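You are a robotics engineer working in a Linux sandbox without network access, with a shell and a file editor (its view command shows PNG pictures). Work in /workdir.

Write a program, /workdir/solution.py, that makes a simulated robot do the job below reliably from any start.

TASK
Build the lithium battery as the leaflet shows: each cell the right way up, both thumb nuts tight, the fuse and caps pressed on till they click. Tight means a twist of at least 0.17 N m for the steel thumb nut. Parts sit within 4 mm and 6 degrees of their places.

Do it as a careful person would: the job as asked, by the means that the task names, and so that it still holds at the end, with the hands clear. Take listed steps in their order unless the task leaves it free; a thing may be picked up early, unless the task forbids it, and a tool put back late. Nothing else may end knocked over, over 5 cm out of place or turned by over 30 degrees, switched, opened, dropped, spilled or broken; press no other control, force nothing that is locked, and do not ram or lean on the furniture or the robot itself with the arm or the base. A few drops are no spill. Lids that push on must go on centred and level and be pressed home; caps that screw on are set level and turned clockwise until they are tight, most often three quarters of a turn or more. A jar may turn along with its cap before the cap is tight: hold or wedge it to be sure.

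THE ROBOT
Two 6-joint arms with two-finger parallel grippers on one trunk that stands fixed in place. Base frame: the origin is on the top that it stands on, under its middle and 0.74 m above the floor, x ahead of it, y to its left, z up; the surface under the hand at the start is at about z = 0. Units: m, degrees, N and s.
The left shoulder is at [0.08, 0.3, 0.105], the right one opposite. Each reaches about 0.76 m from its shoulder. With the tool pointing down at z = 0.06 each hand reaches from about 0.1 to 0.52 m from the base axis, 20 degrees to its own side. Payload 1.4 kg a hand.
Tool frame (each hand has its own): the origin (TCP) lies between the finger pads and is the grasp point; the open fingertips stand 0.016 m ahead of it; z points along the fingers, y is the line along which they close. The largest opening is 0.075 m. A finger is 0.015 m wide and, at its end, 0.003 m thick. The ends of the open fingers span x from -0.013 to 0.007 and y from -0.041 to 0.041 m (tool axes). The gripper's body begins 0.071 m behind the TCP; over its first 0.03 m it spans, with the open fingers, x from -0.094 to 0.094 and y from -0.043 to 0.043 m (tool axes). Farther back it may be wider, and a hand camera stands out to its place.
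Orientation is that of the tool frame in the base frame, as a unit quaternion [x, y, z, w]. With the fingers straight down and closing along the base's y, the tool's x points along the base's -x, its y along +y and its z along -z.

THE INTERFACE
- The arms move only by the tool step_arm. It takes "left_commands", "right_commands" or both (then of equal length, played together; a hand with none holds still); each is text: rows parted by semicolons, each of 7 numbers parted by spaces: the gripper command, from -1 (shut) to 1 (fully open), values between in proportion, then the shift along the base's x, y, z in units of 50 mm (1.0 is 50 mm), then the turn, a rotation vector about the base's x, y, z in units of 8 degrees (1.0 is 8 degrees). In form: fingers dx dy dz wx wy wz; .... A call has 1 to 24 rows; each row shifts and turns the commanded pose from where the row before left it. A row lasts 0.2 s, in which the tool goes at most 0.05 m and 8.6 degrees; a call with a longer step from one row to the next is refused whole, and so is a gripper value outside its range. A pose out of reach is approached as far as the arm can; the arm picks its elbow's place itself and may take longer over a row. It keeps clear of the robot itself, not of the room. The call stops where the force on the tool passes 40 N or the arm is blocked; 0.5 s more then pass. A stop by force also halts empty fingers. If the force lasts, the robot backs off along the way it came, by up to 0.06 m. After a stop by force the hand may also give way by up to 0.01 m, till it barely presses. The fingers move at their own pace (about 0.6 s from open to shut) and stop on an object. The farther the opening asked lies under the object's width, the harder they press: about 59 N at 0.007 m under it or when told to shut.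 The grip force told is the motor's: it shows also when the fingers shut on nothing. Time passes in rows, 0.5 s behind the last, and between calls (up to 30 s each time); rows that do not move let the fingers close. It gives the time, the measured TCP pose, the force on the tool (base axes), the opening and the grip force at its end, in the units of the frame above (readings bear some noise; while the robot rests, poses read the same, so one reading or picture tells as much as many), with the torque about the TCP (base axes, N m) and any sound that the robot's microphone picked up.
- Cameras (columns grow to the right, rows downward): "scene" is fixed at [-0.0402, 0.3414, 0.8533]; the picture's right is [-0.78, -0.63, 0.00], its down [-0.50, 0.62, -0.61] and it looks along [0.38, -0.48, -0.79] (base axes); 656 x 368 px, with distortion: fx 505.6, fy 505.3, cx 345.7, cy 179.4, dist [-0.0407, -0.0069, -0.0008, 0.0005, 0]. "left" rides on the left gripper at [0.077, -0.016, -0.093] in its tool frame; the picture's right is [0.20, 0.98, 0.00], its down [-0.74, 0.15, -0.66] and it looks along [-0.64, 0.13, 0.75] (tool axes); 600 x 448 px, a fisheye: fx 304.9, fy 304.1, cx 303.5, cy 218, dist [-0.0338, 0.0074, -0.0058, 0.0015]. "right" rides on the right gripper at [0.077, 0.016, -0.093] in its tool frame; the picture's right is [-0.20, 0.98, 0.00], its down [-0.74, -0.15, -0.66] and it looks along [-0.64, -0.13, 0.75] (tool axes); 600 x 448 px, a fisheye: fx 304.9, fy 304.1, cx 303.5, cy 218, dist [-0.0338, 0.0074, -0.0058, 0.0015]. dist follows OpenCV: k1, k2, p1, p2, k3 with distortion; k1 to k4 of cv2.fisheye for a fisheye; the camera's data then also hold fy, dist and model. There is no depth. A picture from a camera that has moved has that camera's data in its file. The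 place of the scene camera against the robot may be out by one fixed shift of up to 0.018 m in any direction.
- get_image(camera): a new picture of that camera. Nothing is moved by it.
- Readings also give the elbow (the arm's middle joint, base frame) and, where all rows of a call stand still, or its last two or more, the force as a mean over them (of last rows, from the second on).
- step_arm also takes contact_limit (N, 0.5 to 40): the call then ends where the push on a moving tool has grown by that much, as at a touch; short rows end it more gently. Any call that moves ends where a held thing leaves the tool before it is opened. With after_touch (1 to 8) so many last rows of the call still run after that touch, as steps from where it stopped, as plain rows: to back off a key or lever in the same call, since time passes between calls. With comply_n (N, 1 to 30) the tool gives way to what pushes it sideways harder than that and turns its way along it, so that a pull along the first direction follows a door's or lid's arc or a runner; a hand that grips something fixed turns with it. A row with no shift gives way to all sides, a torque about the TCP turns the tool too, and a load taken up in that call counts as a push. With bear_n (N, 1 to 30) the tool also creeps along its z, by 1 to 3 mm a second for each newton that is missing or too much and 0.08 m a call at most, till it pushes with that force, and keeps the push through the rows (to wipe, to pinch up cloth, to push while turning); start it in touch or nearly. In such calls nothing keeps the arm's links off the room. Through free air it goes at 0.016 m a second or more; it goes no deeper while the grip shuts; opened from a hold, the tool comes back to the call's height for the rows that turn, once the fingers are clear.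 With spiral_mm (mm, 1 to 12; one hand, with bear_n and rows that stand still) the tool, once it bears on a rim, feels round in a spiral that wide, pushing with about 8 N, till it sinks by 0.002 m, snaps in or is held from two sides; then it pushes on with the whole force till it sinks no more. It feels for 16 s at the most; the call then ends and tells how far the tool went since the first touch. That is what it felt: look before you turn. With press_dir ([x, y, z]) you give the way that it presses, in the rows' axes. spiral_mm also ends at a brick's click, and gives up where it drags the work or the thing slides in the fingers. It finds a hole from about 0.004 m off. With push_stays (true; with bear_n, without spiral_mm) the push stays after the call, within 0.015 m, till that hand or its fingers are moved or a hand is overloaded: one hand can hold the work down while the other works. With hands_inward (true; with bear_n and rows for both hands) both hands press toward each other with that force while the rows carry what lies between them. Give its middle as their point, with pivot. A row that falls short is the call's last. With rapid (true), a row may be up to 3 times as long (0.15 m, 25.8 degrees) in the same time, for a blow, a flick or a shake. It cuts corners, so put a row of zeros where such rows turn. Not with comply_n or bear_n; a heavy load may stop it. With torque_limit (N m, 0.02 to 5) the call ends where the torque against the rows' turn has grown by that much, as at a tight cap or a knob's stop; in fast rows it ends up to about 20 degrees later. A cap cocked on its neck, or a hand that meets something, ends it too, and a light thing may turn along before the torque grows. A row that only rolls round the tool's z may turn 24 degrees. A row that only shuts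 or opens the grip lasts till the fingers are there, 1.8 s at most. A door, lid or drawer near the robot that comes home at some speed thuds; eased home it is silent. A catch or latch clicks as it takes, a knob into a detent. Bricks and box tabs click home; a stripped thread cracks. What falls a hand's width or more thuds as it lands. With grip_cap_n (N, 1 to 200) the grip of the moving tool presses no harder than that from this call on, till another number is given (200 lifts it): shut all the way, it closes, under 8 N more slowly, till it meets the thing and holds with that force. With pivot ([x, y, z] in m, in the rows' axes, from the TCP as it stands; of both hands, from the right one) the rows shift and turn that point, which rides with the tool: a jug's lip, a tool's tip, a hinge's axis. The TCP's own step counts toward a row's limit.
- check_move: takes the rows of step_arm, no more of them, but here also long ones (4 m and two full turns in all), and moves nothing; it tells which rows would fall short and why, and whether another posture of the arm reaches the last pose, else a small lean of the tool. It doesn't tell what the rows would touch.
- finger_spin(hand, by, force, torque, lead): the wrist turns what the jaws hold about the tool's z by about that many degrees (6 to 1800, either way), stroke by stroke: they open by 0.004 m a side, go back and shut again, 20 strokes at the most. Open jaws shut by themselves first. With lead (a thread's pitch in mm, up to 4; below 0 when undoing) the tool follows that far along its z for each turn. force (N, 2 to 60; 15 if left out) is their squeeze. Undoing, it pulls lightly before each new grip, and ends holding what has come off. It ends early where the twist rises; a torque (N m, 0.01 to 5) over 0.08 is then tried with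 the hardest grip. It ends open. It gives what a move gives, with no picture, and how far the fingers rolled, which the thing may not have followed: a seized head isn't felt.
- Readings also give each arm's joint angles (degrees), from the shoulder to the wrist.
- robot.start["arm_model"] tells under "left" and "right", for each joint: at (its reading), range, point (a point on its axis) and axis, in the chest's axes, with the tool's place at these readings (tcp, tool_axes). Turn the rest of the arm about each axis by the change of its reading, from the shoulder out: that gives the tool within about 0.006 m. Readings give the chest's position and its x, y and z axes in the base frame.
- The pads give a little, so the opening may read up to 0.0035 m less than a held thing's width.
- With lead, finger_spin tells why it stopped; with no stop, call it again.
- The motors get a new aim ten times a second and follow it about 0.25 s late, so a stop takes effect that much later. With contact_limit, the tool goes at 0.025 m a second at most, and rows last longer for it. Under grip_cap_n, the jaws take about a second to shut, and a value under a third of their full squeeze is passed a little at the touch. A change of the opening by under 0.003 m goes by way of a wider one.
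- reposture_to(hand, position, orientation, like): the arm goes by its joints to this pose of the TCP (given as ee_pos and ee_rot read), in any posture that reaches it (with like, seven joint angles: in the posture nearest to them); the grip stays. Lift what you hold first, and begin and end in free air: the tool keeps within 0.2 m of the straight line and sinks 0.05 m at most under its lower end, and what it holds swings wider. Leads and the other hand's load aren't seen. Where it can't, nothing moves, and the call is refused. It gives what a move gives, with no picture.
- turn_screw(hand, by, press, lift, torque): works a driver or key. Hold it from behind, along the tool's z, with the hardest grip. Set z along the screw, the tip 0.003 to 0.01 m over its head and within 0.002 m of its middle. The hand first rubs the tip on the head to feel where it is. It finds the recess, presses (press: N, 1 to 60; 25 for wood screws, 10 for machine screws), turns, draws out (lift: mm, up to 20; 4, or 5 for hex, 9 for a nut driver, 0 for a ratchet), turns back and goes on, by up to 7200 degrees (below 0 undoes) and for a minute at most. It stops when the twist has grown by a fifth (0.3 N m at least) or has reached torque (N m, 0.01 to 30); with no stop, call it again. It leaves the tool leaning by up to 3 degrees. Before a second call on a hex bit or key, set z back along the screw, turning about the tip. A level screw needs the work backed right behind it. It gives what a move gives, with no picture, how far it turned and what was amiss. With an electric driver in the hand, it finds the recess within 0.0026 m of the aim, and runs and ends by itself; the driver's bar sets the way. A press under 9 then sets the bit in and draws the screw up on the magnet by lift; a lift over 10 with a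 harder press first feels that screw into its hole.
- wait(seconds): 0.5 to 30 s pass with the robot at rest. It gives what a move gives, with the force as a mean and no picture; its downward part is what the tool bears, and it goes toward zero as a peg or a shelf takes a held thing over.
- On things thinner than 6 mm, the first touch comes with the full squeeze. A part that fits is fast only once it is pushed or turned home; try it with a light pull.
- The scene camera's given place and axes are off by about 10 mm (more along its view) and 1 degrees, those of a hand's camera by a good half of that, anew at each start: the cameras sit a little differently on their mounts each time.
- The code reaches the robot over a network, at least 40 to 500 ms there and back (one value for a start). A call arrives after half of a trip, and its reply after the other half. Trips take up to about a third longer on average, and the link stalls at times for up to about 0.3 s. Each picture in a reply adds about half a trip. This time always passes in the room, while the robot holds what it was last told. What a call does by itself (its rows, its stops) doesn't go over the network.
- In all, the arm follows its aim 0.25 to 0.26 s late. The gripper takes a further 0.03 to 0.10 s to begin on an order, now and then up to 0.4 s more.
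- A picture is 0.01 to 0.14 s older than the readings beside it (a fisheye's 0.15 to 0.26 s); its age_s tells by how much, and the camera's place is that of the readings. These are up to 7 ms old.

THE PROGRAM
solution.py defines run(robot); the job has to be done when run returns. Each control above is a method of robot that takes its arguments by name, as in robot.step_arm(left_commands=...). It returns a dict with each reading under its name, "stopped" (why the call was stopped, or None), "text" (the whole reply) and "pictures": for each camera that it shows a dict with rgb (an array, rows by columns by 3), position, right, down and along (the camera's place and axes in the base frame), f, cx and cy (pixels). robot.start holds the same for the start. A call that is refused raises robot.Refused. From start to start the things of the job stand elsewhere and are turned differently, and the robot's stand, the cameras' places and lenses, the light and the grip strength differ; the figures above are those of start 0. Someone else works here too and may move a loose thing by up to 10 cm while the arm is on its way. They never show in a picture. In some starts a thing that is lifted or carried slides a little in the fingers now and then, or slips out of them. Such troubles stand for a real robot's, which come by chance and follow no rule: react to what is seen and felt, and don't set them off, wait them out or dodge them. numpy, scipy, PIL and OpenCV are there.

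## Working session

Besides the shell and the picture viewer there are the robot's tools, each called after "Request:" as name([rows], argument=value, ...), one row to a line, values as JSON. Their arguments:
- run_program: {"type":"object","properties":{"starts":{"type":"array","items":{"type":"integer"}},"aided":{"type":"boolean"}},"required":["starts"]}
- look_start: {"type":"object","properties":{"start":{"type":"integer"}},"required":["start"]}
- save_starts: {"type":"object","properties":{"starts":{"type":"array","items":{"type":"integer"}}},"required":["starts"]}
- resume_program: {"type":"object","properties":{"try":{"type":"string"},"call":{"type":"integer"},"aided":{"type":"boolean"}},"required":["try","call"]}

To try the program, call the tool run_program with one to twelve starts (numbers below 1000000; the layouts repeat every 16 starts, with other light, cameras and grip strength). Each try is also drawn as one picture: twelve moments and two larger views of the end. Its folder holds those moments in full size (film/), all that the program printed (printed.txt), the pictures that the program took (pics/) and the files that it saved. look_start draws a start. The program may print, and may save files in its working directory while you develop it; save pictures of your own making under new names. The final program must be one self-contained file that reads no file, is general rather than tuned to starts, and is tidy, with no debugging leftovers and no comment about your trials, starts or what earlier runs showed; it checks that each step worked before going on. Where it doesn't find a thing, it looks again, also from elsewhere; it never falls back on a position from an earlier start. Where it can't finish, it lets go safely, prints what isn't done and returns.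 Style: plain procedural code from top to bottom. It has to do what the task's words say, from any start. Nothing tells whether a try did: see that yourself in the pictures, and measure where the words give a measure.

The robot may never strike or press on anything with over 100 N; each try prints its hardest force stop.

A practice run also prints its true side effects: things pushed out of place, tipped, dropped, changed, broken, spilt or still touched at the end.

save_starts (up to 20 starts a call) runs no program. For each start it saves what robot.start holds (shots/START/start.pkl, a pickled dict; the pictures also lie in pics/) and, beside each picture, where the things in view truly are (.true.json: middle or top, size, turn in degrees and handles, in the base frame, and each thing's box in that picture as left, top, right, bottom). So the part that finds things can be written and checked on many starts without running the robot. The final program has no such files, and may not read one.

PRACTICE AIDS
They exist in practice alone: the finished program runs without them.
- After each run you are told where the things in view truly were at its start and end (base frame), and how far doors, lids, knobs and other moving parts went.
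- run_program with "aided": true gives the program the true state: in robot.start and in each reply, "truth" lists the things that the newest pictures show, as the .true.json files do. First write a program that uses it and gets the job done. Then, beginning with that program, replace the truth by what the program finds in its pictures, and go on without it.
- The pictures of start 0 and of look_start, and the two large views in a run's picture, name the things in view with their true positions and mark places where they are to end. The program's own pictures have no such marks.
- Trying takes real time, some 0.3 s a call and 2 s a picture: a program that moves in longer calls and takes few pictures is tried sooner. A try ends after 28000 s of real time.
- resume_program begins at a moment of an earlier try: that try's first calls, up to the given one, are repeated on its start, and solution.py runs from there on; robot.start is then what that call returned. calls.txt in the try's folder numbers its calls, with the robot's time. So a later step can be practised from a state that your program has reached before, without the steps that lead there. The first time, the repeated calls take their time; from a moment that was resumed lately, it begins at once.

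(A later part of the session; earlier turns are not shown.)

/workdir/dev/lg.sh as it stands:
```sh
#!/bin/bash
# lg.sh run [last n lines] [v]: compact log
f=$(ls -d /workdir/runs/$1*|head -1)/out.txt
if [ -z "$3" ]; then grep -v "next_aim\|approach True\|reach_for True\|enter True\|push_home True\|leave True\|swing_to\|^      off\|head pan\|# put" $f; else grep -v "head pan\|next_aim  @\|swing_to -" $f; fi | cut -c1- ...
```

```bash
cd /workdir; cat src/3_vision.py
```

```text
# ---------------------------------------------------------------- pictures

# Hues as (log red / green, log blue / green) against the bench's wood, which evens out the light.
HUES = (('bench', 0, 0), ('bench', 0.08, -0.15), ('bench', -0.08, 0.12), ('grey', -0.42, 0.78), ('grey', -0.28, 0.48),
        ('teal', -1.3, 0.62), ('teal', -2.2, 0.72), ('green', -1.2, -0.05), ('green', -2.1, -0.3),
        ('red', 0.8, 0.6), ('red', 1.3, 0.15), ('red', 2.1, 0.3), ('orange', 0.32, -0.22), ('orange', 0.7, -0.8),
        ('orange', 0.95, -1.8), ('yellow', -0.05, -0.8), ('yellow', 0.1, -1.9))
HUE_STEPS = np.arange(-3, 3, 0.04)
HUE_CHART = np.array([COLOURS.index(hue[0]) for hue in HUES], np.uint8)[
    np.argmin([np.hypot(HUE_STEPS[:, None] - red, HUE_STEPS - blue) for _, red, blue in HUES], axis=0)]
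# How well a seen colour fits an expected one: sheen makes black and teal look grey, and steel mirrors the bench.
ALSO_SEEN_AS = {('black', 'grey'): 0.45, ('grey', 'black'): 0.3, ('steel', 'grey'): 1, ('steel', 'black'): 0.4,
                ('steel', 'bench'): 0.45, ('teal', 'grey'): 0.35, ('teal', 'black'): 0.3}
LIKENESS = np.array([[ALSO_SEEN_AS.get((wanted, seen), wanted == seen) for seen in COLOURS] for wanted in COLOURS], np.float32)
BENCH = (80, 560), (-640, 360)


def project(view, points):
    """The pixels at which points of the base frame are seen."""
    local = carry(inv(view['tool'] @ view['mount']), points)
    radius = np.hypot(local[..., 0], local[..., 1]) + 1e-9
    angle = np.arctan2(radius, local[..., 2])
    bent = angle * np.polyval([*view['dist'][::-1], 1], np.minimum(angle, 1.3) ** 2)
    return local[..., :2] * (bent / radius)[..., None] * view['focal'] + view['centre']


def points_at(view, pixels, depth):
    """The points, at this depth before the camera, that are seen at these pixels."""
    flat = cv2.fisheye.undistortPoints(((pixels - view['centre']) / view['focal'])[:, None], np.eye(3), np.array(view['dist']))
    return carry(view['tool'] @ view['mount'], depth * np.c_[flat[:, 0], np.ones(len(flat))])


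def eye_of(view):
    return (view['tool'] @ view['mount'])[:3, 3]


def in_picture(view, pixels):
    size = view['light'].shape[1::-1]
    return np.all((pixels > 4) & (pixels < np.subtract(size, 5)), axis=-1) & (norm(pixels - view['centre'], axis=-1) < 298)


def in_sight(view, points, grown=1.0):
    """Which points lie in the picture and not behind the hand."""
    hand = hand_solids(view['tool'], view['opening'])[:-2]
    return in_picture(view, project(view, points)) & ~hidden(hand, eye_of(view), points, grown)


def sample(image, pixels, mode=cv2.INTER_LINEAR):
    return cv2.remap(image, np.atleast_2d(pixels[..., 0]).astype(np.float32),
                     np.atleast_2d(pixels[..., 1]).astype(np.float32), mode, borderMode=cv2.BORDER_REPLICATE)


def make_view(arm, picture, opening):
    given = np.eye(4)
    given[:3] = np.array([picture['right'], picture['down'], picture['along'], np.multiply(picture['position'], 1000)]).T
    joints = inverse(arm, given @ inv(GIVEN_MOUNT[arm]))
    light = cv2.GaussianBlur((picture['rgb'].astype(np.float32) / 255 + 0.01) ** 2.2, (0, 0), 0.6)
    return {'arm': arm, 'joints': joints, 'tool': tool_at(arm, joints), 'mount': ARMS[arm]['mount'],
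            'opening': opening, 'light': light, 'dist': picture['dist'],
            'focal': np.array([picture['f'], picture['fy']]), 'centre': np.array([picture['cx'], picture['cy']])}


def colours_of(view):
    """The picture as numbers of COLOURS."""
    if 'colours' not in view:
        points = level_grid(np.arange(*BENCH[0], 6), np.arange(*BENCH[1], 6), 0).reshape(-1, 3)
        seen = np.log(sample(view['light'], project(view, points[in_sight(view, points, 5)]))[0])
        warm = seen[(np.abs(seen[:, 0] - seen[:, 1] - 0.46) < 0.35) & (np.abs(seen[:, 2] - seen[:, 1] + 0.77) < 0.3)]
        if len(warm) > 100:
            ARMS[view['arm']]['wood'] = np.exp(np.median(warm, axis=0))
        logs = np.log(view['light'] / ARMS[view['arm']]['wood'] + [0.007, 0.01, 0.022])
        steps = np.clip((logs[..., ::2] - logs[..., 1:2] + 3) / 0.04, 0, len(HUE_STEPS) - 1).astype(int)
        colours = HUE_CHART[steps[..., 0], steps[..., 1]]
        dark = np.where(colours == COLOURS.index('grey'), logs[..., 1] < -0.9, logs.max(axis=2) < -2.3)
        colours[dark] = COLOURS.index('black')
        view['colours'] = colours * open_pixels(view)
    return view['colours']


def open_pixels(view):
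    """Which pixels show the room rather than the hand or the lens's rim."""
    height, width = view['light'].shape[:2]
    pixels = level_grid(np.arange(1.5, width, 4), np.arange(1.5, height, 4), 0)[..., :2].reshape(-1, 2)
    coarse = in_sight(view, points_at(view, pixels, 200), 1.5).reshape(width // 4, height // 4).T
    return coarse.repeat(4, axis=0).repeat(4, axis=1)


def colours_at(view, points):
    return sample(colours_of(view), project(view, points), cv2.INTER_NEAREST)


# ---------------------------------------------------------------- fitting shapes to edges

def nearest_edges(view, pixels, normals, reach):
    """How far along its normal the likeliest edge lies from each pixel, and how clear it is (0 to 1)."""
    if not len(pixels):
        return np.zeros((2, 0))
    steps = np.arange(-reach - 1, reach + 1.01, 0.25)
    across = pixels[:, None] + steps[:, None] * normals[:, None]
    along = normals[:, None, ::-1] * [-1, 1]
    profile = sum(sample(view['light'], across + k * along, cv2.INTER_CUBIC) for k in (-1, 0, 1)) / 3
    slope = norm(profile[:, 4:] - profile[:, :-4], axis=2)
    contrast = slope * 0.4 / np.sqrt(np.maximum(profile[:, 2:-2].mean(axis=2), 0) + 0.01)
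    peaks = (slope[:, 1:-1] >= slope[:, :-2]) & (slope[:, 1:-1] > slope[:, 2:])
    merit = peaks * np.minimum(contrast, 0.05 + 0.2 * contrast)[:, 1:-1] * np.exp(-(steps[3:-3] / reach) ** 2)
    rows, best = np.arange(len(pixels)), merit.argmax(axis=1) + 1
    before, peak, after = (slope[rows, best + k] for k in (-1, 0, 1))
    offsets = steps[best + 2] + 0.25 * np.clip(0.5 * (before - after) / (before - 2 * peak + after - 1e-9), -1, 1)
    return offsets, np.clip(contrast[rows, best] / 0.03 - 0.25, 0, 1) * (merit.max(axis=1) > 0)


def visible_edges(view, kind, pose, others, riders=()):
    """The edges, in its own frame, that the camera sees of a shape and of the parts (kind, pose on it) that it bears."""
    if kind == 'fingers':
        return FINGER_EDGES
    eye, edges, solids = eye_of(view), [], []
    for piece, within in [(kind, np.eye(4)), *riders]:
        own = np.vstack([EDGES[piece], upright_edges(SHAPES[piece], carry(inv(pose @ within), eye))])
        edges.append(np.hstack([carry(within, own[:, :3]), own[:, 3:] @ within[:3, :3].T]))
        solids += solids_of(piece, within)
    edges = np.vstack(edges)
    edges = edges[~hidden(solids, carry(inv(pose), eye), edges[:, :3], -0.4)]
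    points = carry(pose, edges[:, :3])
    return edges[in_sight(view, points) & ~hidden(others, eye, points, 0.8)]


def in_pixels(view, pose, edges):
    """Where the edges of a shape in this pose are seen, and their normals there."""
    pixels = project(view, carry(pose, edges[:, :3]))
    tangents = project(view, carry(pose, edges[:, :3] + 0.1 * edges[:, 3:])) - pixels
    return pixels, tangents[:, ::-1] * [1, -1] / (norm(tangents, axis=1)[:, None] + 1e-9)


def found_edges(offsets, clear):
    return np.sqrt(clear) * np.exp(-(offsets / 0.8) ** 2)


def fit(view, kind, pose, spread, others=(), reaches=(7, 4, 2.5, 1.5), axes=None, riders=()):
    """Moves a shape onto the picture's edges, by about the spread (along and about its own or the given axes).

    Returns the pose, the share of its visible edges that the picture shows, and their number.
    """
    axes = pose if axes is None else axes
    change, stiffness, within = np.zeros(6), 1 / np.square(spread), inv(axes) @ pose
    for reach in reaches:
        now = axes @ twist(change) @ within
        edges = visible_edges(view, kind, now, others, riders)
        if len(edges) < 10:
            return pose, 0.0, 0
        pixels, normals = in_pixels(view, now, edges)
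        offsets, clear = nearest_edges(view, pixels, normals, reach)
        nudged = np.array([carry(axes @ twist(change + 1e-4 * unit) @ within, edges[:, :3]) for unit in np.eye(6)])
        slopes = ((project(view, nudged) - pixels) * normals).sum(axis=2) / 1e-4
        step = np.zeros(6)
        for width in np.array([1.0, 0.5, 0.3, 0.2, 0.2]) * reach:
            weighted = slopes * clear / (1 + ((offsets - step @ slopes) / width) ** 2) ** 2 / 0.5 ** 2
            step = np.linalg.solve(weighted @ slopes.T + np.diag(stiffness), weighted @ offsets - stiffness * change)
        change += step
    return axes @ twist(change) @ within, found_edges(offsets - step @ slopes, clear).mean(), len(edges)


def agreement(view, kind, pose, others):
    """How well a part's edges and the picture's edges round about account for each other (0 to 1)."""
    if 'ridges' not in view:
        ridges = cv2.Canny(np.uint8(250 * np.sqrt(view['light'])), 45, 90, L2gradient=True) * open_pixels(view)
        view['ridges'] = np.argwhere(ridges)[:, ::-1]
    edges = visible_edges(view, kind, pose, others)
    if len(edges) < 10:
        return 0.0
    pixels, normals = in_pixels(view, pose, edges)
    middle, spacing = pixels.mean(axis=0), 1 + 2.5 * view['focal'][0] / norm(eye_of(view) - pose[:3, 3])
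    ridges = view['ridges'][norm(view['ridges'] - middle, axis=1) < 1.5 * norm(pixels - middle, axis=1).max()]
    if len(ridges) < 10:
        return 0.0
    offsets = ridges[~hidden(others, eye_of(view), points_at(view, ridges, 600), 2), None] - pixels
    own = (np.abs((offsets * normals).sum(axis=2)) < 1.3) & (norm(offsets, axis=2) < spacing)
    crowding = (norm(pixels[:, None] - pixels, axis=2) < spacing).sum(axis=1)
    support = np.average(found_edges(*nearest_edges(view, pixels, normals, 1.5)), weights=1 / crowding)
    return np.sqrt(support * own.any(axis=1).sum() / (len(own) + 5))


def colour_match(view, kind, pose, others=()):
    """How well the picture has the part's colours where it should (0 to 1), and how much of the part it shows."""
    points, inner, colours = (values[::1 + len(values) // 500] for values in SKINS[kind])
    facing = ~hidden(SOLIDS[kind], carry(inv(pose), eye_of(view)), points, -0.4)
    points, colours = carry(pose, inner[facing]), colours[facing]
    seen = colours_at(view, points)[0]
    shown = (seen > 0) & ~hidden(others, eye_of(view), points, 0)
    if shown.sum() < 10:
        return 0.0, 0.0
    counts = np.bincount(colours[shown])
    matches = np.bincount(colours[shown], LIKENESS[colours, seen][shown]) / np.maximum(counts, 1)
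    return np.exp(np.average(np.log(0.1 + 0.9 * matches), weights=np.sqrt(counts))), shown.mean()


# ---------------------------------------------------------------- finding parts

def evidence(views, prism, xs, ys, height):
    """Maps from -1 to 1: that a place lies on the prism's top, and that it lies beside the prism."""
    likeness = LIKENESS[COLOURS.index(prism[7])]
    on, beside, count = np.zeros((3, len(xs), len(ys)), np.float32)
    for view in views:
        top, bottom = (colours_at(view, level_grid(xs, ys, height + z)) for z in (prism[6], prism[5]))
        weight = (top > 0) / (1 + np.hypot(xs[:, None] - eye_of(view)[0], ys - eye_of(view)[1]) / 150) ** 2
        on += weight * (2 * likeness[top] - 1)
        beside += weight * np.where((likeness[top] == 1) & (likeness[bottom] == 1), -1, 1)
        count += weight
    return on / (count + 0.01), beside / (count + 0.01)


def guesses(views, kind, area, count, height=0):
    """The likeliest poses of a part that stands at this height, by the colours of its tops."""
    shape = SHAPES[kind]
    size = np.hypot(*shape[0][3:5]) / 2 + 6
    step = 1.2 + size / 30
    edge = int(size / step)
    xs, ys = (np.arange(low - size, high + size, step) for low, high in area)
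    offsets = step * np.arange(-edge, edge + 1)
    yaws = np.arange(0, PERIOD[kind] + 1e-6, 2.5 * step / size)
    scores, total = np.zeros((len(yaws), len(xs), len(ys)), np.float32), 0
    for prism in shape:
        if not prism[7] or prism[3] < size / 2 - 7 or not on_top(shape, prism, level_grid(offsets, offsets, 0)).any():
            continue
        on, beside = evidence(views, prism, xs, ys, height)
        total += prism[3]
        for score, yaw in zip(scores, yaws):
            local = carry(turn(z=-yaw), level_grid(offsets, offsets, 0))
            top, outside = on_top(shape, prism, local), gap(prism, local)
            ring = (outside > 1) & (outside < 3 + 2 * step)
            for hole in (other for other in shape if not other[7] and other[5] == 0):
                ring |= (gap(hole, local) < -1) & (outside < 0)
            score += prism[3] * (cv2.filter2D(on, -1, top / max(top.sum(), 1)) + cv2.filter2D(beside, -1, ring / ring.sum()))
    best = scores.max(axis=0)[edge:-edge, edge:-edge] / total
    peaks = np.argwhere((best >= cv2.dilate(best, np.ones((7, 7)))) & (best > 0.7))
    return [at(xs[i], ys[j], height, yaws[scores[:, i, j].argmax()])
            for i, j in peaks[np.argsort(-best[tuple(peaks.T)])][:count] + edge]


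def around(pose, radius):
    return [(centre - radius, centre + radius) for centre in pose[:2, 3]]
```

```bash
cd /workdir; cat src/2_shapes.py; cat dev/multi.py dev/lib.py
```

```text
# ---------------------------------------------------------------- shapes
# A part is a list of upright prisms (round?, x, y, width, depth, bottom, top, colour); a prism
# without colour is a hole. X runs from the battery's plus end to its minus end and Y from its
# marked side to its back.

def block(x, y, width, depth, bottom, top, colour=None):
    return False, x, y, width, depth, bottom, top, colour


def disc(x, y, radius, bottom, top, colour=None):
    return True, x, y, 2 * radius, 2 * radius, bottom, top, colour


def cell(upper, lower):
    return [disc(0, 0, 16, 61.7, 69.5, upper), disc(0, 0, 16, 8.6, 61.7, 'teal'), disc(0, 0, 16, 0.5, 8.6, lower),
            disc(0, 0, 7, 69.5, 70, 'steel')]


def terminal(colour):
    return [block(0, 0, 22, 62, 0, 2.4, 'orange'), disc(0, -12, 6.95, 2.4, 24.8, colour), disc(0, -12, 3.85, 24.8, 37.6, 'steel')]


def cap(colour):
    return [disc(0, 0, 10.35, 0.4, 16.1, colour), disc(0, 0, 8.65, 16.1, 17.9, colour), disc(0, 0, 4.5, 0.4, 13)]


COLOURS = ('unseen', 'black', 'bench', 'grey', 'teal', 'green', 'red', 'orange', 'yellow', 'steel')
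COLUMNS, ROWS, RODS = (-54, -18, 18, 54), (-22, 22), (-86, 86)
SHAPES = {
    'holder': [block(0, 0, 194.1, 94.7, 0, 26, 'black')] + [disc(x, 0, 3, 26, 113, 'steel') for x in RODS]
              + [disc(x, y, 16.55, 6, 26) for x in COLUMNS for y in ROWS],
    'plus cell': cell('red', 'black'),
    'minus cell': cell('black', 'red'),
    'frame': [block(0, 0, 195.3, 95.5, 0, 9, 'orange'), block(0, 0, 60, 64, 0, 9), block(-54, 0, 24, 64, 0, 9),
              block(54, 0, 24, 64, 0, 9)] + [disc(x, 0, 4, 0, 9) for x in RODS],
    'red link': terminal('red'),
    'black link': terminal('black'),
    'wide link': [block(0, 0, 58, 62, 0, 2.4, 'orange'), block(0, 0, 40, 26, 2.4, 4, 'green'),
                  block(0, 0, 27.5, 15.5, 4, 16.6, 'black')],
    'cover': [block(0, 0, 195.5, 95.6, 0, 14.7, 'grey'), block(0, 23.7, 51.3, 11.8, 14.7, 30.4, 'grey'),
              block(0, -20, 27.7, 22.6, 14.7, 22.6, 'black'), block(0, -20, 23.2, 18.2, 14.7, 22.6)]
             + [disc(x, -12, 9.45, 0, 14.7) for x in (-54, 54)] + [disc(x, 0, 3.95, 0, 14.7) for x in RODS],
    'nut': [disc(0, 0, 11.7, 5.3, 17, 'steel'), disc(0, 0, 6.2, 0, 5.3, 'steel'), disc(0, 0, 3.75, 0, 17)],
    'fuse': [block(0, 0, 21.5, 16.5, 1.5, 27, 'yellow'), block(0, 0, 18.4, 12.2, 27, 27.1, 'grey')],
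    'red cap': cap('red'),
    'black cap': cap('black'),
    # The rough outline of the finished work, to keep clear of.
    'battery': [block(0, 0, 196, 96, 0, 100, 'grey'), block(0, 0, 196, 60, 100, 118, 'grey')],
}
# Parts too small for their size in a picture to tell how far away they are.
SMALL = ('nut', 'fuse', 'red cap', 'black cap')
# How a part can lie once it has fallen over: how far it then leans and to which of its own sides, in degrees.
FALLS = {'plus cell': [(90, 0), (180, 0)], 'red link': [(100, 0), (100, 180), (113, -90), (138, 90)],
         'nut': [(44, 0), (90, 0), (180, 0)], 'fuse': [(90, 0), (90, 90), (180, 0)], 'red cap': [(90, 0), (180, 0)]}
FALLS.update({'minus cell': FALLS['plus cell'], 'black link': FALLS['red link'], 'black cap': FALLS['red cap']})
# The turn about its upright axis after which a part looks the same; 0 for a round part.
PERIOD = dict.fromkeys(SHAPES, 0.0)
PERIOD.update(dict.fromkeys(['holder', 'frame', 'wide link', 'fuse'], np.pi))
PERIOD.update(dict.fromkeys(['red link', 'black link', 'cover'], 2 * np.pi))
# A finger's sections along the tool's z: (z, least x, greatest x, thickness).
FINGER = ((16, -6.5, 7.3, 2.6), (-13, -26.6, 8.5, 6.8), (-48, -50.5, 9.5, 20.3), (-71, -66, 10, 26))
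PALM, CAMERA, WRIST_BODY = block(-42, 0, 104, 112, -110, -58), block(45, 0, 118, 72, -128, -86), block(-44, 0, 70, 70, -230, -110)


def line(start, end, step=3.5):
    """Samples along an edge: rows of a point and the edge's direction."""
    start, span = np.array(start, float), np.subtract(end, start)
    count = max(2, round(norm(span) / step))
    shares = 0.03 + 0.94 * (np.arange(count) + 0.5) / count
    return np.hstack([start + shares[:, None] * span, np.tile(span / norm(span), (count, 1))])


def corners(prism, z):
    is_round, x, y, width, depth = prism[:5]
    if is_round:
        angles = np.arange(16) * np.pi / 8
        return np.c_[x + width / 2 * np.cos(angles), y + width / 2 * np.sin(angles), np.full(16, z)]
    return np.array([[x + i * width / 2, y + j * depth / 2, z] for i, j in ((-1, -1), (1, -1), (1, 1), (-1, 1))])


def outline(prism, z):
    is_round, x, y, width, depth = prism[:5]
    if is_round:
        angles = np.linspace(0, 2 * np.pi, int(12 + width / 2), endpoint=False)
        cos, sin = np.cos(angles), np.sin(angles)
        return np.c_[x + width / 2 * cos, y + width / 2 * sin, z + 0 * cos, -sin, cos, 0 * cos]
    points = corners(prism, z)
    return np.vstack([line(points[i - 1], points[i], 1.8 + width / 80) for i in range(4)])


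def level_edges(shape):
    """The outlines of the tops and of those bottoms that stand out; the thin rods show neither."""
    edges = []
    for prism in (prism for prism in shape if prism[3] > 6):
        edges.append(outline(prism, prism[6]))
        merged = any(other[6:] == (prism[5], prism[7]) and other[3] >= prism[3] for other in shape)
        if not merged and (prism[7] or shape[0][3] < 30):
            edges.append(outline(prism, prism[5]))
    return np.vstack(edges)


def upright_edges(shape, eye):
    """The corners of the blocks and the contours of the discs, as seen from the eye."""
    edges = []
    for prism in shape:
        is_round, x, y, width, _, bottom, top, colour = prism
        if not colour or top - bottom < 5:
            continue
        feet = corners(prism, 0)
        if is_round:
            aside = np.arccos(min(1.0, width / 2 / np.hypot(eye[0] - x, eye[1] - y)))
            angles = np.arctan2(eye[1] - y, eye[0] - x) + np.array([-aside, aside])
            feet = np.c_[x + width / 2 * np.cos(angles), y + width / 2 * np.sin(angles), [0, 0]]
        edges += [line(point + [0, 0, bottom + 1], point + [0, 0, top - 1]) for point in feet]
    return np.vstack(edges)


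def finger_edges():
    edges = []
    for side, (near, far) in itertools.product((-1, 1), zip(FINGER[:2], FINGER[1:3])):
        edges.append(line(*[(high, side * (OPEN / 2 + thick), z) for z, _, high, thick in (near, far)], 2.5))
        edges.append(line(*[(low, side * OPEN / 2, z) for z, low, _, _ in (near, far)], 2.5))
        if near is FINGER[0]:
            edges.append(line((near[1], side * OPEN / 2, near[0]), (near[2], side * OPEN / 2, near[0]), 1.5))
    return np.vstack(edges)


def level_grid(xs, ys, z):
    return np.stack(np.broadcast_arrays(xs[:, None], ys[None, :], z), axis=-1)


def gap(prism, points):
    """How far the points lie outside the prism's outline, seen from above."""
    offsets = np.abs(points[..., :2] - prism[1:3])
    if prism[0]:
        return norm(offsets, axis=-1) - prism[3] / 2
    return (offsets - np.divide(prism[3:5], 2)).max(axis=-1)


def on_top(shape, prism, points):
    """Which points lie on the bare top of one of a shape's prisms."""
    return np.all([gap(prism, points) < -0.5]
                  + [gap(other, points) > 0.5 for other in shape if other is not prism and other[5] <= prism[6] <= other[6]
                     and (not other[7] or other[6] > prism[6])], axis=0)


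def skin(shape):
    """Points on a shape's faces, the same drawn in a little from the contours, and their colours."""
    points, inner, colours = [], [], []
    for prism in (prism for prism in shape if prism[7]):
        _, x, y, width, depth, bottom, top, colour = prism
        step = 2 + width / 100
        grid = level_grid(x + np.arange(1 - width / 2, width / 2, step), y + np.arange(1 - depth / 2, depth / 2, step), top)
        under = grid[gap(prism, grid) < -0.5] - [0, 0, top - bottom]
        sides = [outline(prism, z)[:, :3] for z in np.linspace(bottom + 1, top - 1, int((top - bottom) / 3.5) + 1)]
        points.append(np.vstack([grid[on_top(shape, prism, grid)]] + sides * (top - bottom > 3)
                                + [under] * (bottom < 6 and shape[0][3] < 40)))
        inner.append(points[-1] - (points[-1] - [x, y, 0]) * [3 / width, 3 / depth, 0])
        colours += [COLOURS.index(colour)] * len(points[-1])
    return np.vstack(points), np.vstack(inner), np.array(colours)


def core(kind):
    """The bulkiest of a part's prisms."""
    return max((prism for prism in SHAPES[kind] if prism[7]), key=lambda prism: prism[3] * prism[4] * (prism[6] - prism[5]))


def middle_of(kind, pose):
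    _, x, y, _, _, bottom, top, _ = core(kind)
    return carry(pose, [x, y, (bottom + top) / 2])


def lying(kind, lean, side):
    """The pose of a part that touches the bench with its middle over the origin and leans along x with this side down."""
    pose = turn(y=lean) @ at(yaw=-side)
    return at(*-middle_of(kind, pose)[:2], -carry(pose, HULLS[kind])[:, 2].min()) @ pose


def faces(points):
    """The planes (normal, offset) that bound the points' convex hull."""
    return np.unique(ConvexHull(points).equations.round(5), axis=0)


def prism_faces(prism):
    return faces(np.vstack([corners(prism, prism[5]), corners(prism, prism[6])]))


def finger_faces(side, near, far):
    return faces([(x, side * y, z) for z, low, high, thick in (near, far) for x in (low, high) for y in (0, thick)])


EDGES = {kind: level_edges(shape) for kind, shape in SHAPES.items()}
EDGES['plus cell'] = EDGES['minus cell'] = np.vstack([outline(disc(0, 0, radius, z, z), z) for radius, z in (
    (15.8, 0.8), (16, 8.6), (16, 61.7), (15.5, 69.8), (6.85, 70))])
HULLS = {kind: np.vstack([corners(prism, z) for prism in shape for z in prism[5:7]]) for kind, shape in SHAPES.items()}
SKINS = {kind: skin(shape) for kind, shape in SHAPES.items()}
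SOLIDS = {kind: [prism_faces(prism) for prism in shape if prism[7]] for kind, shape in SHAPES.items()}
SOLIDS['plus cell'] = SOLIDS['minus cell'] = [prism_faces(disc(0, 0, 16, 0.5, 69.8))]
SOLIDS['frame'] = ([prism_faces(block(0, y, 195.3, 15.8, 0, 9)) for y in (-39.9, 39.9)]
                   + [prism_faces(block(side * x, 0, width, 70, 0, 9)) for side in (-1, 1) for x, width in ((36, 12), (81.8, 31.6))])
FINGER_SOLIDS = [(side, finger_faces(side, near, far)) for side in (-1, 1) for near, far in zip(FINGER, FINGER[1:])]
BODY_SOLIDS = [prism_faces(prism) for prism in (PALM, WRIST_BODY, CAMERA)]
FINGER_EDGES = finger_edges()


def solids_of(kind, pose):
    back = inv(pose)
    return [planes @ back for planes in SOLIDS[kind]]


def hand_solids(tool, opening):
    """The fingers, the palm, the wrist and, last, the camera."""
    back = inv(tool)
    fingers = [planes @ at(y=-side * opening / 2) for side, planes in FINGER_SOLIDS]
    return [planes @ back for planes in fingers + BODY_SOLIDS]


def entry(planes, eye, points, grown=0.0):
    """The share of the way from the eye to each point at which a solid is met; inf for a miss."""
    height = planes[:, :3] @ eye + planes[:, 3] - grown
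    slope = (points - eye) @ planes[:, :3].T
    share = -height / np.where(np.abs(slope) < 1e-9, 1e-9, slope)
    enters = np.where(slope < -1e-9, share, 0).max(axis=1)
    leaves = np.where(slope < -1e-9, np.inf, share).min(axis=1)
    return np.where(enters < leaves, enters, np.inf)


def hidden(solids, eye, points, grown):
    return np.any([entry(planes, eye, points, grown) < 1 for planes in solids] + [np.zeros(len(points))], axis=0)

# multi.py cols scale run:calls ... : like vw.py for several runs, by call number
import sys,subprocess,cv2,numpy as np,pickle,glob,os
exec(open('/workdir/dev/lib.py').read())
ims=[];lab=[]
for a in sys.argv[3:]:
  run,cs=a.split(':');L=load(run if '_' in run else os.environ['R']+'_start'+run);I=[i for i,e in enumerate(L) if 'pic' in e]
  for c in cs.split(','):
    k=min(range(len(I)),key=lambda k:abs(L[I[k]]['state']['calls']-int(c)))
    e=L[I[k]];v=restore(e);ns=L[min(I[k]+1,len(L)-1)]['state'];nx=ns['PARTS']
    if len(nx)==len(PARTS): 
        for p,q in zip(PARTS,nx):
            if p is not ARMS[e['arm']]['held']: p['pose']=q['pose'] if apart(p['pose'],q['pose'])<15 else p['pose']
            elif 'in hand' in q: p['pose']=v['tool']@q['in hand']
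    s=3;im=cv2.resize(rgb(v),None,fx=s,fy=s,interpolation=cv2.INTER_CUBIC)
    if not os.environ.get('RAW'):
      for p in PARTS:
        if apart(p['pose'],v['tool'])<150 and (p['seat'] is None or 'cell' not in p['kind'] or part_of('frame')['seat'] is None):
            E=visible_edges(v,p['kind'],p['pose'],solids_but(p))
            for u in (project(v,carry(p['pose'],E[:,:3]))+0.5)*s-0.5: cv2.circle(im,tuple((u*16).round().astype(int)),20,(0,255,0) if p is not ARMS[e['arm']]['held'] else (255,0,255),-1,cv2.LINE_AA,4)
    x0,x1,y0,y1=eval(os.environ.get('CROP','130,470,20,330'))
    ims.append(im[y0*s:y1*s,x0*s:x1*s][::-1,::-1]);lab.append('%s %s c%d'%(run[-3:],e['tag'],e['state']['calls']))
sheet(ims,int(sys.argv[1]),'/workdir/v/a.png',float(sys.argv[2]),lab)
import glob,pickle,sys,os,time
sys.path.insert(0,'/workdir/dev')
exec(compile(''.join(open(f).read() for f in sorted(glob.glob('/workdir/src/[0-9]*.py'))),'/workdir/v/all.py','exec'))
open('/workdir/v/all.py','w').write(''.join(open(f).read() for f in sorted(glob.glob('/workdir/src/[0-9]*.py'))))
from sheet import sheet
np.set_printoptions(suppress=True,linewidth=200,precision=2)
SETS=sorted(glob.glob('/workdir/runs/00[78]_start*'),key=lambda s:int(s.split('start')[1])%16)
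def reset():
    for a in SIDE: ARMS[a]=dict(errors=np.zeros(8),mount=GIVEN_MOUNT[a].copy())
def rgb(view): return (255*np.clip(view['light'],0,1)**(0.75/2.2)).astype(np.uint8)
def draw(view,items,s=2,crop=None,others=()):
    im=cv2.resize(rgb(view),None,fx=s,fy=s,interpolation=cv2.INTER_CUBIC);U=[]
    for it in items:
        kind,pose=it[:2]
        E=visible_edges(view,kind,pose,others)
        if not len(E): continue
        u=project(view,carry(pose,E[:,:3]));U.append(u)
        for p in (u+0.5)*s-0.5: cv2.circle(im,tuple((p*16).round().astype(int)),14,it[2] if len(it)>2 else (0,255,0),-1,cv2.LINE_AA,4)
    if crop is not None and U:
        u=np.vstack(U);a=np.maximum(u.min(0)-crop,0).astype(int)*s;b=(u.max(0)+crop).astype(int)*s;im=im[a[1]:b[1],a[0]:b[0]]
    return im[::-1,::-1]
def show(M):
    v=untwist(M);return np.r_[v[:3],v[3:]/DEG]
def load(run):
    return pickle.load(open(glob.glob('/workdir/runs/%s*'%run)[0]+'/log.pkl','rb'))
def restore(e):
    import copy
    s=copy.deepcopy(e['state']);ARMS.update(s['ARMS']);PARTS[:]=s['PARTS'];[p.setdefault('moves',0) for p in PARTS];BARE_BENCH[:]=s.get('BARE',BENCH);ROOM.clear();ROOM.update(s['ROOM'])
    if 'board' in ROOM: ROOM['board'][1,3]=-BOARD_HEIGHT
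    if 'pic' in e:
        p=dict(e['pic']);p['rgb']=cv2.imdecode(p['rgb'],1);return make_view(e['arm'],p,ARMS[e['arm']]['opening'])
def pics(run): return [e for e in load(run) if 'pic' in e]
```

```bash
cd /workdir; W=170 dev/lg.sh 046_start102 400 | grep -n -i -E "fuse|thud|search|adopt|closer" | head -120
```

```text
35:  TEXT@301 heard: thud
39:  adopt minus cell(232,-40 lean89) @304
40:  adopt minus cell(229,-40 lean89) @307
41:  search True @307
48:  adopt minus cell(297,184 lean0) @337
49:  adopt minus cell(294,180 lean0) @340
50:  search True @340
57:  pick True fuse right c1.26 tilt-24 w21.1 [-0.1  0.4 -0.3 -0.   0.   0.1] @400
58:  TEXT@401 heard: thud
61:  forget fuse(302,-135 lean0) free_hand @402
63:  adopt fuse(156,-79 lean90) @405
64:  adopt fuse(154,-79 lean90) @407
65:  search True @407
67:  plan_rescue fuse(154,-79 lean90) right c1.28 lean10 @407
68:  pick True fuse right c1.28 tilt55 w16.1 [ 0.4  0.1  0.7 -0.   0.1  0.1] @419
72:  forget fuse(182,-1 lean10) set_down @430
75:  adopt fuse(187,5 lean0) @433
76:  adopt fuse(184,5 lean0) @437
77:  search True @437
127:# begin fuse call 912 pic 263 t 2555 cpu 299
128:  pick True fuse right c0.96 tilt-0 w16.5 [-0.5 -0.1 -1.9 -0.   0.2  0. ] @924
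130:  TEXT@925 heard: thud
132:  forget fuse(187,2 lean2) free_hand @925
134:  adopt fuse(208,113 lean90) @928
135:  adopt fuse(204,113 lean90) @931
136:  search True @931
137:  plan_rescue fuse(204,113 lean90) left c1.59 lean0 @931
138:  pick True fuse left c1.59 tilt-50 w16.0 [-2.7  1.1  2.7  0.5  1.8 -1.5] @941
139:  forget fuse(240,0 lean0) set_down @951
142:  adopt fuse(241,0 lean179) @955
143:  adopt fuse(238,-0 lean179) @957
144:  search True @957
145:  plan_rescue fuse(238,-0 lean179) left c1.04 lean109 @957
146:  pick True fuse left c1.04 tilt35 w21.2 [ 3.2  0.4 -2.4 -0.2 -1.  -0. ] @973
147:  forget fuse(252,7 lean109) set_down @983
150:  adopt fuse(232,-9 lean89) @986
151:  adopt fuse(232,-8 lean90) @989
152:  search True @989
153:  plan_rescue fuse(232,-8 lean90) left c1.61 lean0 @989
154:  pick True fuse left c1.61 tilt45 w21.0 [ 0.6  0.   1.2  0.  -0.3 -0. ] @1001
156:  forget fuse(240,0 lean0) set_down @1012
159:  adopt fuse(241,-2 lean179) @1015
160:  adopt fuse(242,-2 lean179) @1018
161:  search True @1018
162:  plan_rescue fuse(242,-2 lean179) left c1.22 lean99 @1018
163:  forget fuse(237,-1 lean179) reach_for @1023
165:  pick False fuse left c1.22 tilt-35 w34.9  @1023
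167:  adopt fuse(241,-2 lean179) @1026
168:  adopt fuse(241,-2 lean179) @1029
169:  search True @1029
170:  plan_rescue fuse(241,-2 lean179) left c1.19 lean99 @1029
171:  pick True fuse left c1.19 tilt-35 w21.2 [-4.6  1.   6.2  0.3  0.3 -0.2] @1040
173:  forget fuse(226,0 lean99) set_down @1050
176:  adopt fuse(232,0 lean90) @1053
177:  adopt fuse(231,0 lean90) @1056
178:  search True @1056
179:  plan_rescue fuse(231,0 lean90) left c1.04 lean90 @1056
180:  pick True fuse left c1.04 tilt75 w21.1 [-1.   0.6  0.5 -0.  -0.4  0.2] @1069
181:  forget fuse(247,12 lean90) set_down @1080
184:  adopt fuse(235,-11 lean89) @1083
185:  adopt fuse(233,-10 lean90) @1085
186:  search True @1085
187:  plan_rescue fuse(233,-10 lean90) left c1.50 lean0 @1085
188:  forget fuse(240,1 lean90) pick @1096
189:  pick False fuse left c1.50 tilt45 w35.2  @1096
191:  adopt fuse(241,2 lean179) @1100
192:  adopt fuse(233,-10 lean90) @1102
193:  search True @1102
194:  plan_rescue fuse(233,-10 lean90) left c1.49 lean0 @1102
195:  forget fuse(241,1 lean90) pick @1113
196:  pick False fuse left c1.49 tilt45 w35.0  @1113
198:  adopt fuse(240,1 lean179) @1117
199:  adopt fuse(233,-10 lean90) @1119
200:  search True @1119
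201:  plan_rescue fuse(233,-10 lean90) left c2.21 lean0 @1119
202:  forget fuse(240,1 lean90) pick @1135
203:  pick False fuse left c2.21 tilt45 w35.0  @1135
205:  adopt fuse(241,2 lean179) @1139
206:  adopt fuse(232,-10 lean90) @1141
207:  search True @1141
208:  plan_rescue fuse(232,-10 lean90) left c2.20 lean0 @1141
209:  pick True fuse left c2.20 tilt45 w20.8 [-1.3  0.  -1.  -0.   0.3  0. ] @1152
210:  forget fuse(240,0 lean0) set_down @1162
213:  adopt fuse(243,-1 lean179) @1165
214:  adopt fuse(243,-1 lean180) @1168
215:  search True @1168
216:  plan_rescue fuse(243,-1 lean180) left c1.18 lean100 @1168
217:  forget fuse(239,-1 lean180) reach_for @1173
219:  pick False fuse left c1.18 tilt-35 w34.8  @1173
221:  adopt fuse(243,-1 lean179) @1176
222:  adopt fuse(243,-1 lean179) @1179
223:  search True @1179
224:  plan_rescue fuse(243,-1 lean179) left c1.71 lean99 @1179
226:  pick False fuse left c1.71 tilt-40 w34.8  @1193
228:  search True @1197
229:  plan_rescue fuse(243,-0 lean179) left c1.72 lean99 @1197
230:  pick True fuse left c1.72 tilt-40 w21.1 [-4.3  0.6  4.  -0.4  1.1  0.5] @1213
231:  forget fuse(226,0 lean99) set_down @1223
234:  adopt fuse(224,0 lean90) @1226
235:  adopt fuse(222,0 lean90) @1228
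236:  search True @1228
237:  plan_rescue fuse(222,0 lean90) left c1.07 lean90 @1228
238:  pick True fuse left c1.07 tilt90 w21.2 [-0.4  0.6  0.8 -0.  -0.2  0.2] @1240
239:  forget fuse(247,-12 lean90) set_down @1250
242:  adopt fuse(234,12 lean89) @1253
243:  adopt fuse(233,12 lean90) @1256
244:  search True @1256
245:  plan_rescue fuse(233,12 lean90) right c1.05 lean90 @1256
246:  pick True fuse right c1.05 tilt80 w21.1 [-0.7 -0.   0.4 -0.  -0.1  0. ] @1272
247:  forget fuse(247,12 lean90) set_down @1281
250:  adopt fuse(240,-11 lean89) @1284
251:  adopt fuse(235,-12 lean90) @1288
252:  search True @1288
253:A fuse could not be put in.
256:Not done: fuse, caps
```

```bash
cd /workdir; export OMP_NUM_THREADS=1; RAW=1 R=046 CROP=180,420,90,300 python3 dev/multi.py 4 0.6 102:928,931,936,939,955,957,986,989,994,997,1000,1002
```

```text
(no output)
```

View /workdir/v/a.png

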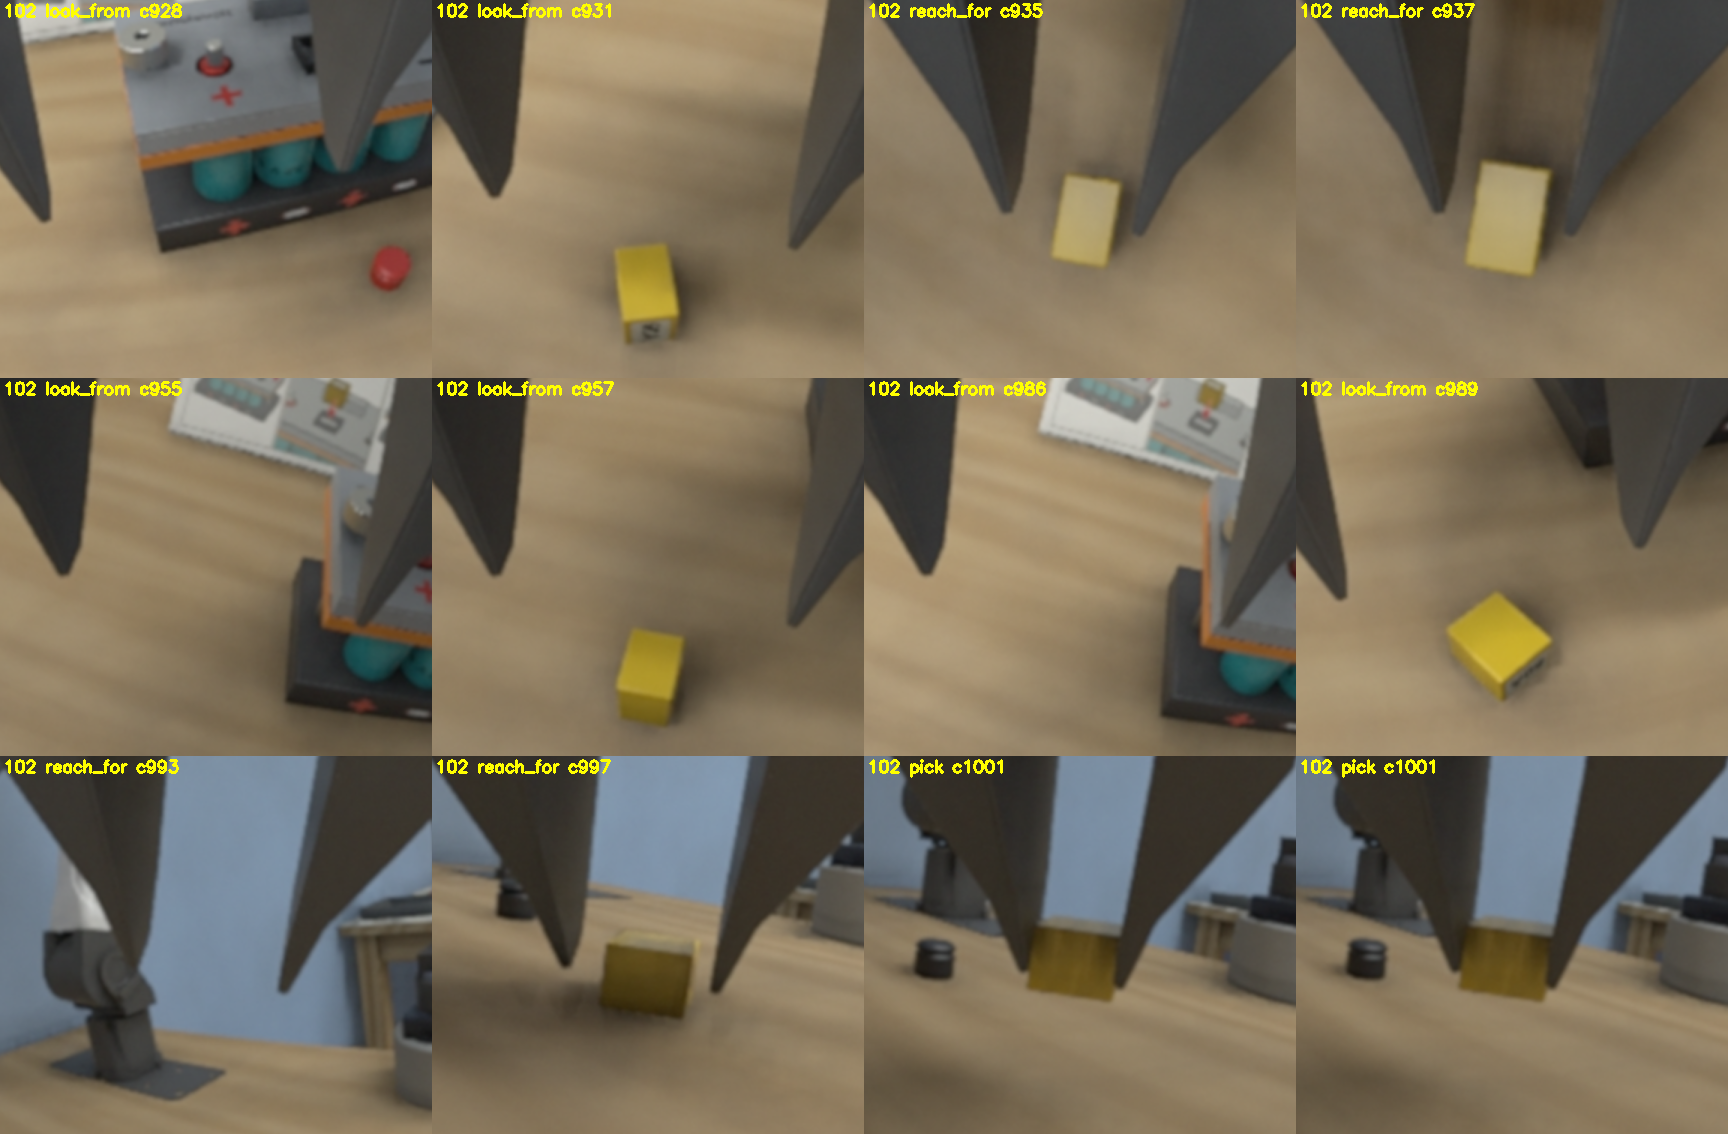

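```bash
cd /workdir; for r in $(ls runs | grep -E "^04[3-6]_"); do n=$(grep -c "plan_rescue" runs/$r/out.txt); if [ $n -gt 0 ]; then echo "== $r"; W=170 dev/lg.sh $r 2000 | grep -E "plan_rescue|adopt" | sed -e 's/^ *//' | awk '{printf "%s | ", $0} END {print ""}' | sed -e 's/adopt /A /g; s/plan_rescue /R /g' | cut -c1-700; fi; done
```

```text
== 045_start100
A red link(525,240 lean100) @380 | A red link(525,240 lean100) @382 | R red link(525,240 lean100) None @382 | R red link(525,240 lean100) None @382 | R red link(525,240 lean100) None @382 | R red link(525,240 lean100) None @382 | R red link(525,240 lean100) None @382 | R red link(525,240 lean100) None @382 | 
== 045_start90
A plus cell(400,58 lean0) @105 | A plus cell(399,58 lean0) @107 | A plus cell(275,62 lean90) @236 | A plus cell(271,63 lean91) @239 | R plus cell(271,63 lean91) left c0.91 lean0 @239 | A plus cell(253,15 lean90) @256 | A plus cell(251,14 lean91) @258 | R plus cell(251,14 lean91) right c2.08 lean91 @258 | A plus cell(257,-263 lean90) @284 | A plus cell(257,-262 lean90) @286 | R plus cell(257,-262 lean90) right c0.90 lean0 @286 | A plus cell(263,41 lean0) @310 | A plus cell(259,41 lean0) @314 | 
== 045_start93
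A minus cell(453,95 lean90) @233 | A minus cell(455,92 lean90) @237 | R minus cell(455,92 lean90) left c0.95 lean90 @237 | A minus cell(182,50 lean90) @261 | A minus cell(181,48 lean89) @263 | R minus cell(181,48 lean89) right c0.99 lean0 @263 | A minus cell(176,17 lean90) @278 | A minus cell(175,15 lean90) @280 | R minus cell(175,15 lean90) right c1.02 lean0 @280 | A minus cell(156,-17 lean90) @294 | A minus cell(154,-18 lean90) @296 | R minus cell(154,-18 lean90) right c1.09 lean0 @296 | R minus cell(155,-17 lean90) right c1.19 lean0 @312 | R minus cell(154,-17 lean90) right c1.30 lean0 @329 | A minus cell(343,203 lean1) @353 | A minus cell(337,202 lean0) @357 | A frame(314,-328 lean0) @48
== 045_start95
A plus cell(267,-130 lean89) @251 | A plus cell(267,-130 lean90) @253 | R plus cell(267,-130 lean90) right c1.06 lean10 @253 | A plus cell(236,-21 lean0) @278 | A plus cell(233,-21 lean0) @280 | 
== 046_start102
A minus cell(232,-40 lean89) @304 | A minus cell(229,-40 lean89) @307 | R minus cell(229,-40 lean89) right c2.20 lean0 @307 | A minus cell(297,184 lean0) @337 | A minus cell(294,180 lean0) @340 | A fuse(156,-79 lean90) @405 | A fuse(154,-79 lean90) @407 | R fuse(154,-79 lean90) right c1.28 lean10 @407 | A fuse(187,5 lean0) @433 | A fuse(184,5 lean0) @437 | A fuse(208,113 lean90) @928 | A fuse(204,113 lean90) @931 | R fuse(204,113 lean90) left c1.59 lean0 @931 | A fuse(241,0 lean179) @955 | A fuse(238,-0 lean179) @957 | R fuse(238,-0 lean179) left c1.04 lean109 @957 | A fuse(232,-9 lean89) @986 | A fuse(232,-8 lean90) @989 | R fuse(232,-8 lean90) left c1.61 lean0 @989 | A fuse(241,-2 lean179)
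== 046_start107
A minus cell(239,19 lean90) @101 | A minus cell(235,18 lean90) @105 | R minus cell(235,18 lean90) right c1.14 lean90 @105 | A minus cell(218,-10 lean90) @132 | A minus cell(214,-9 lean90) @136 | R minus cell(214,-9 lean90) right c2.06 lean10 @136 | A minus cell(182,-5 lean0) @162 | A minus cell(178,-4 lean0) @164 | 
== 046_start111
A minus cell(264,-17 lean1) @103 | A minus cell(262,-17 lean0) @105 | A minus cell(350,-163 lean90) @180 | A minus cell(350,-162 lean89) @182 | R minus cell(350,-162 lean89) right c2.19 lean9 @182 | A minus cell(198,-19 lean0) @206 | A minus cell(195,-18 lean1) @208 | A plus cell(336,-99 lean0) @253 | A plus cell(334,-99 lean0) @255 | A nut(230,-247 lean0) @575 | A nut(229,-247 lean0) @577 | 
```

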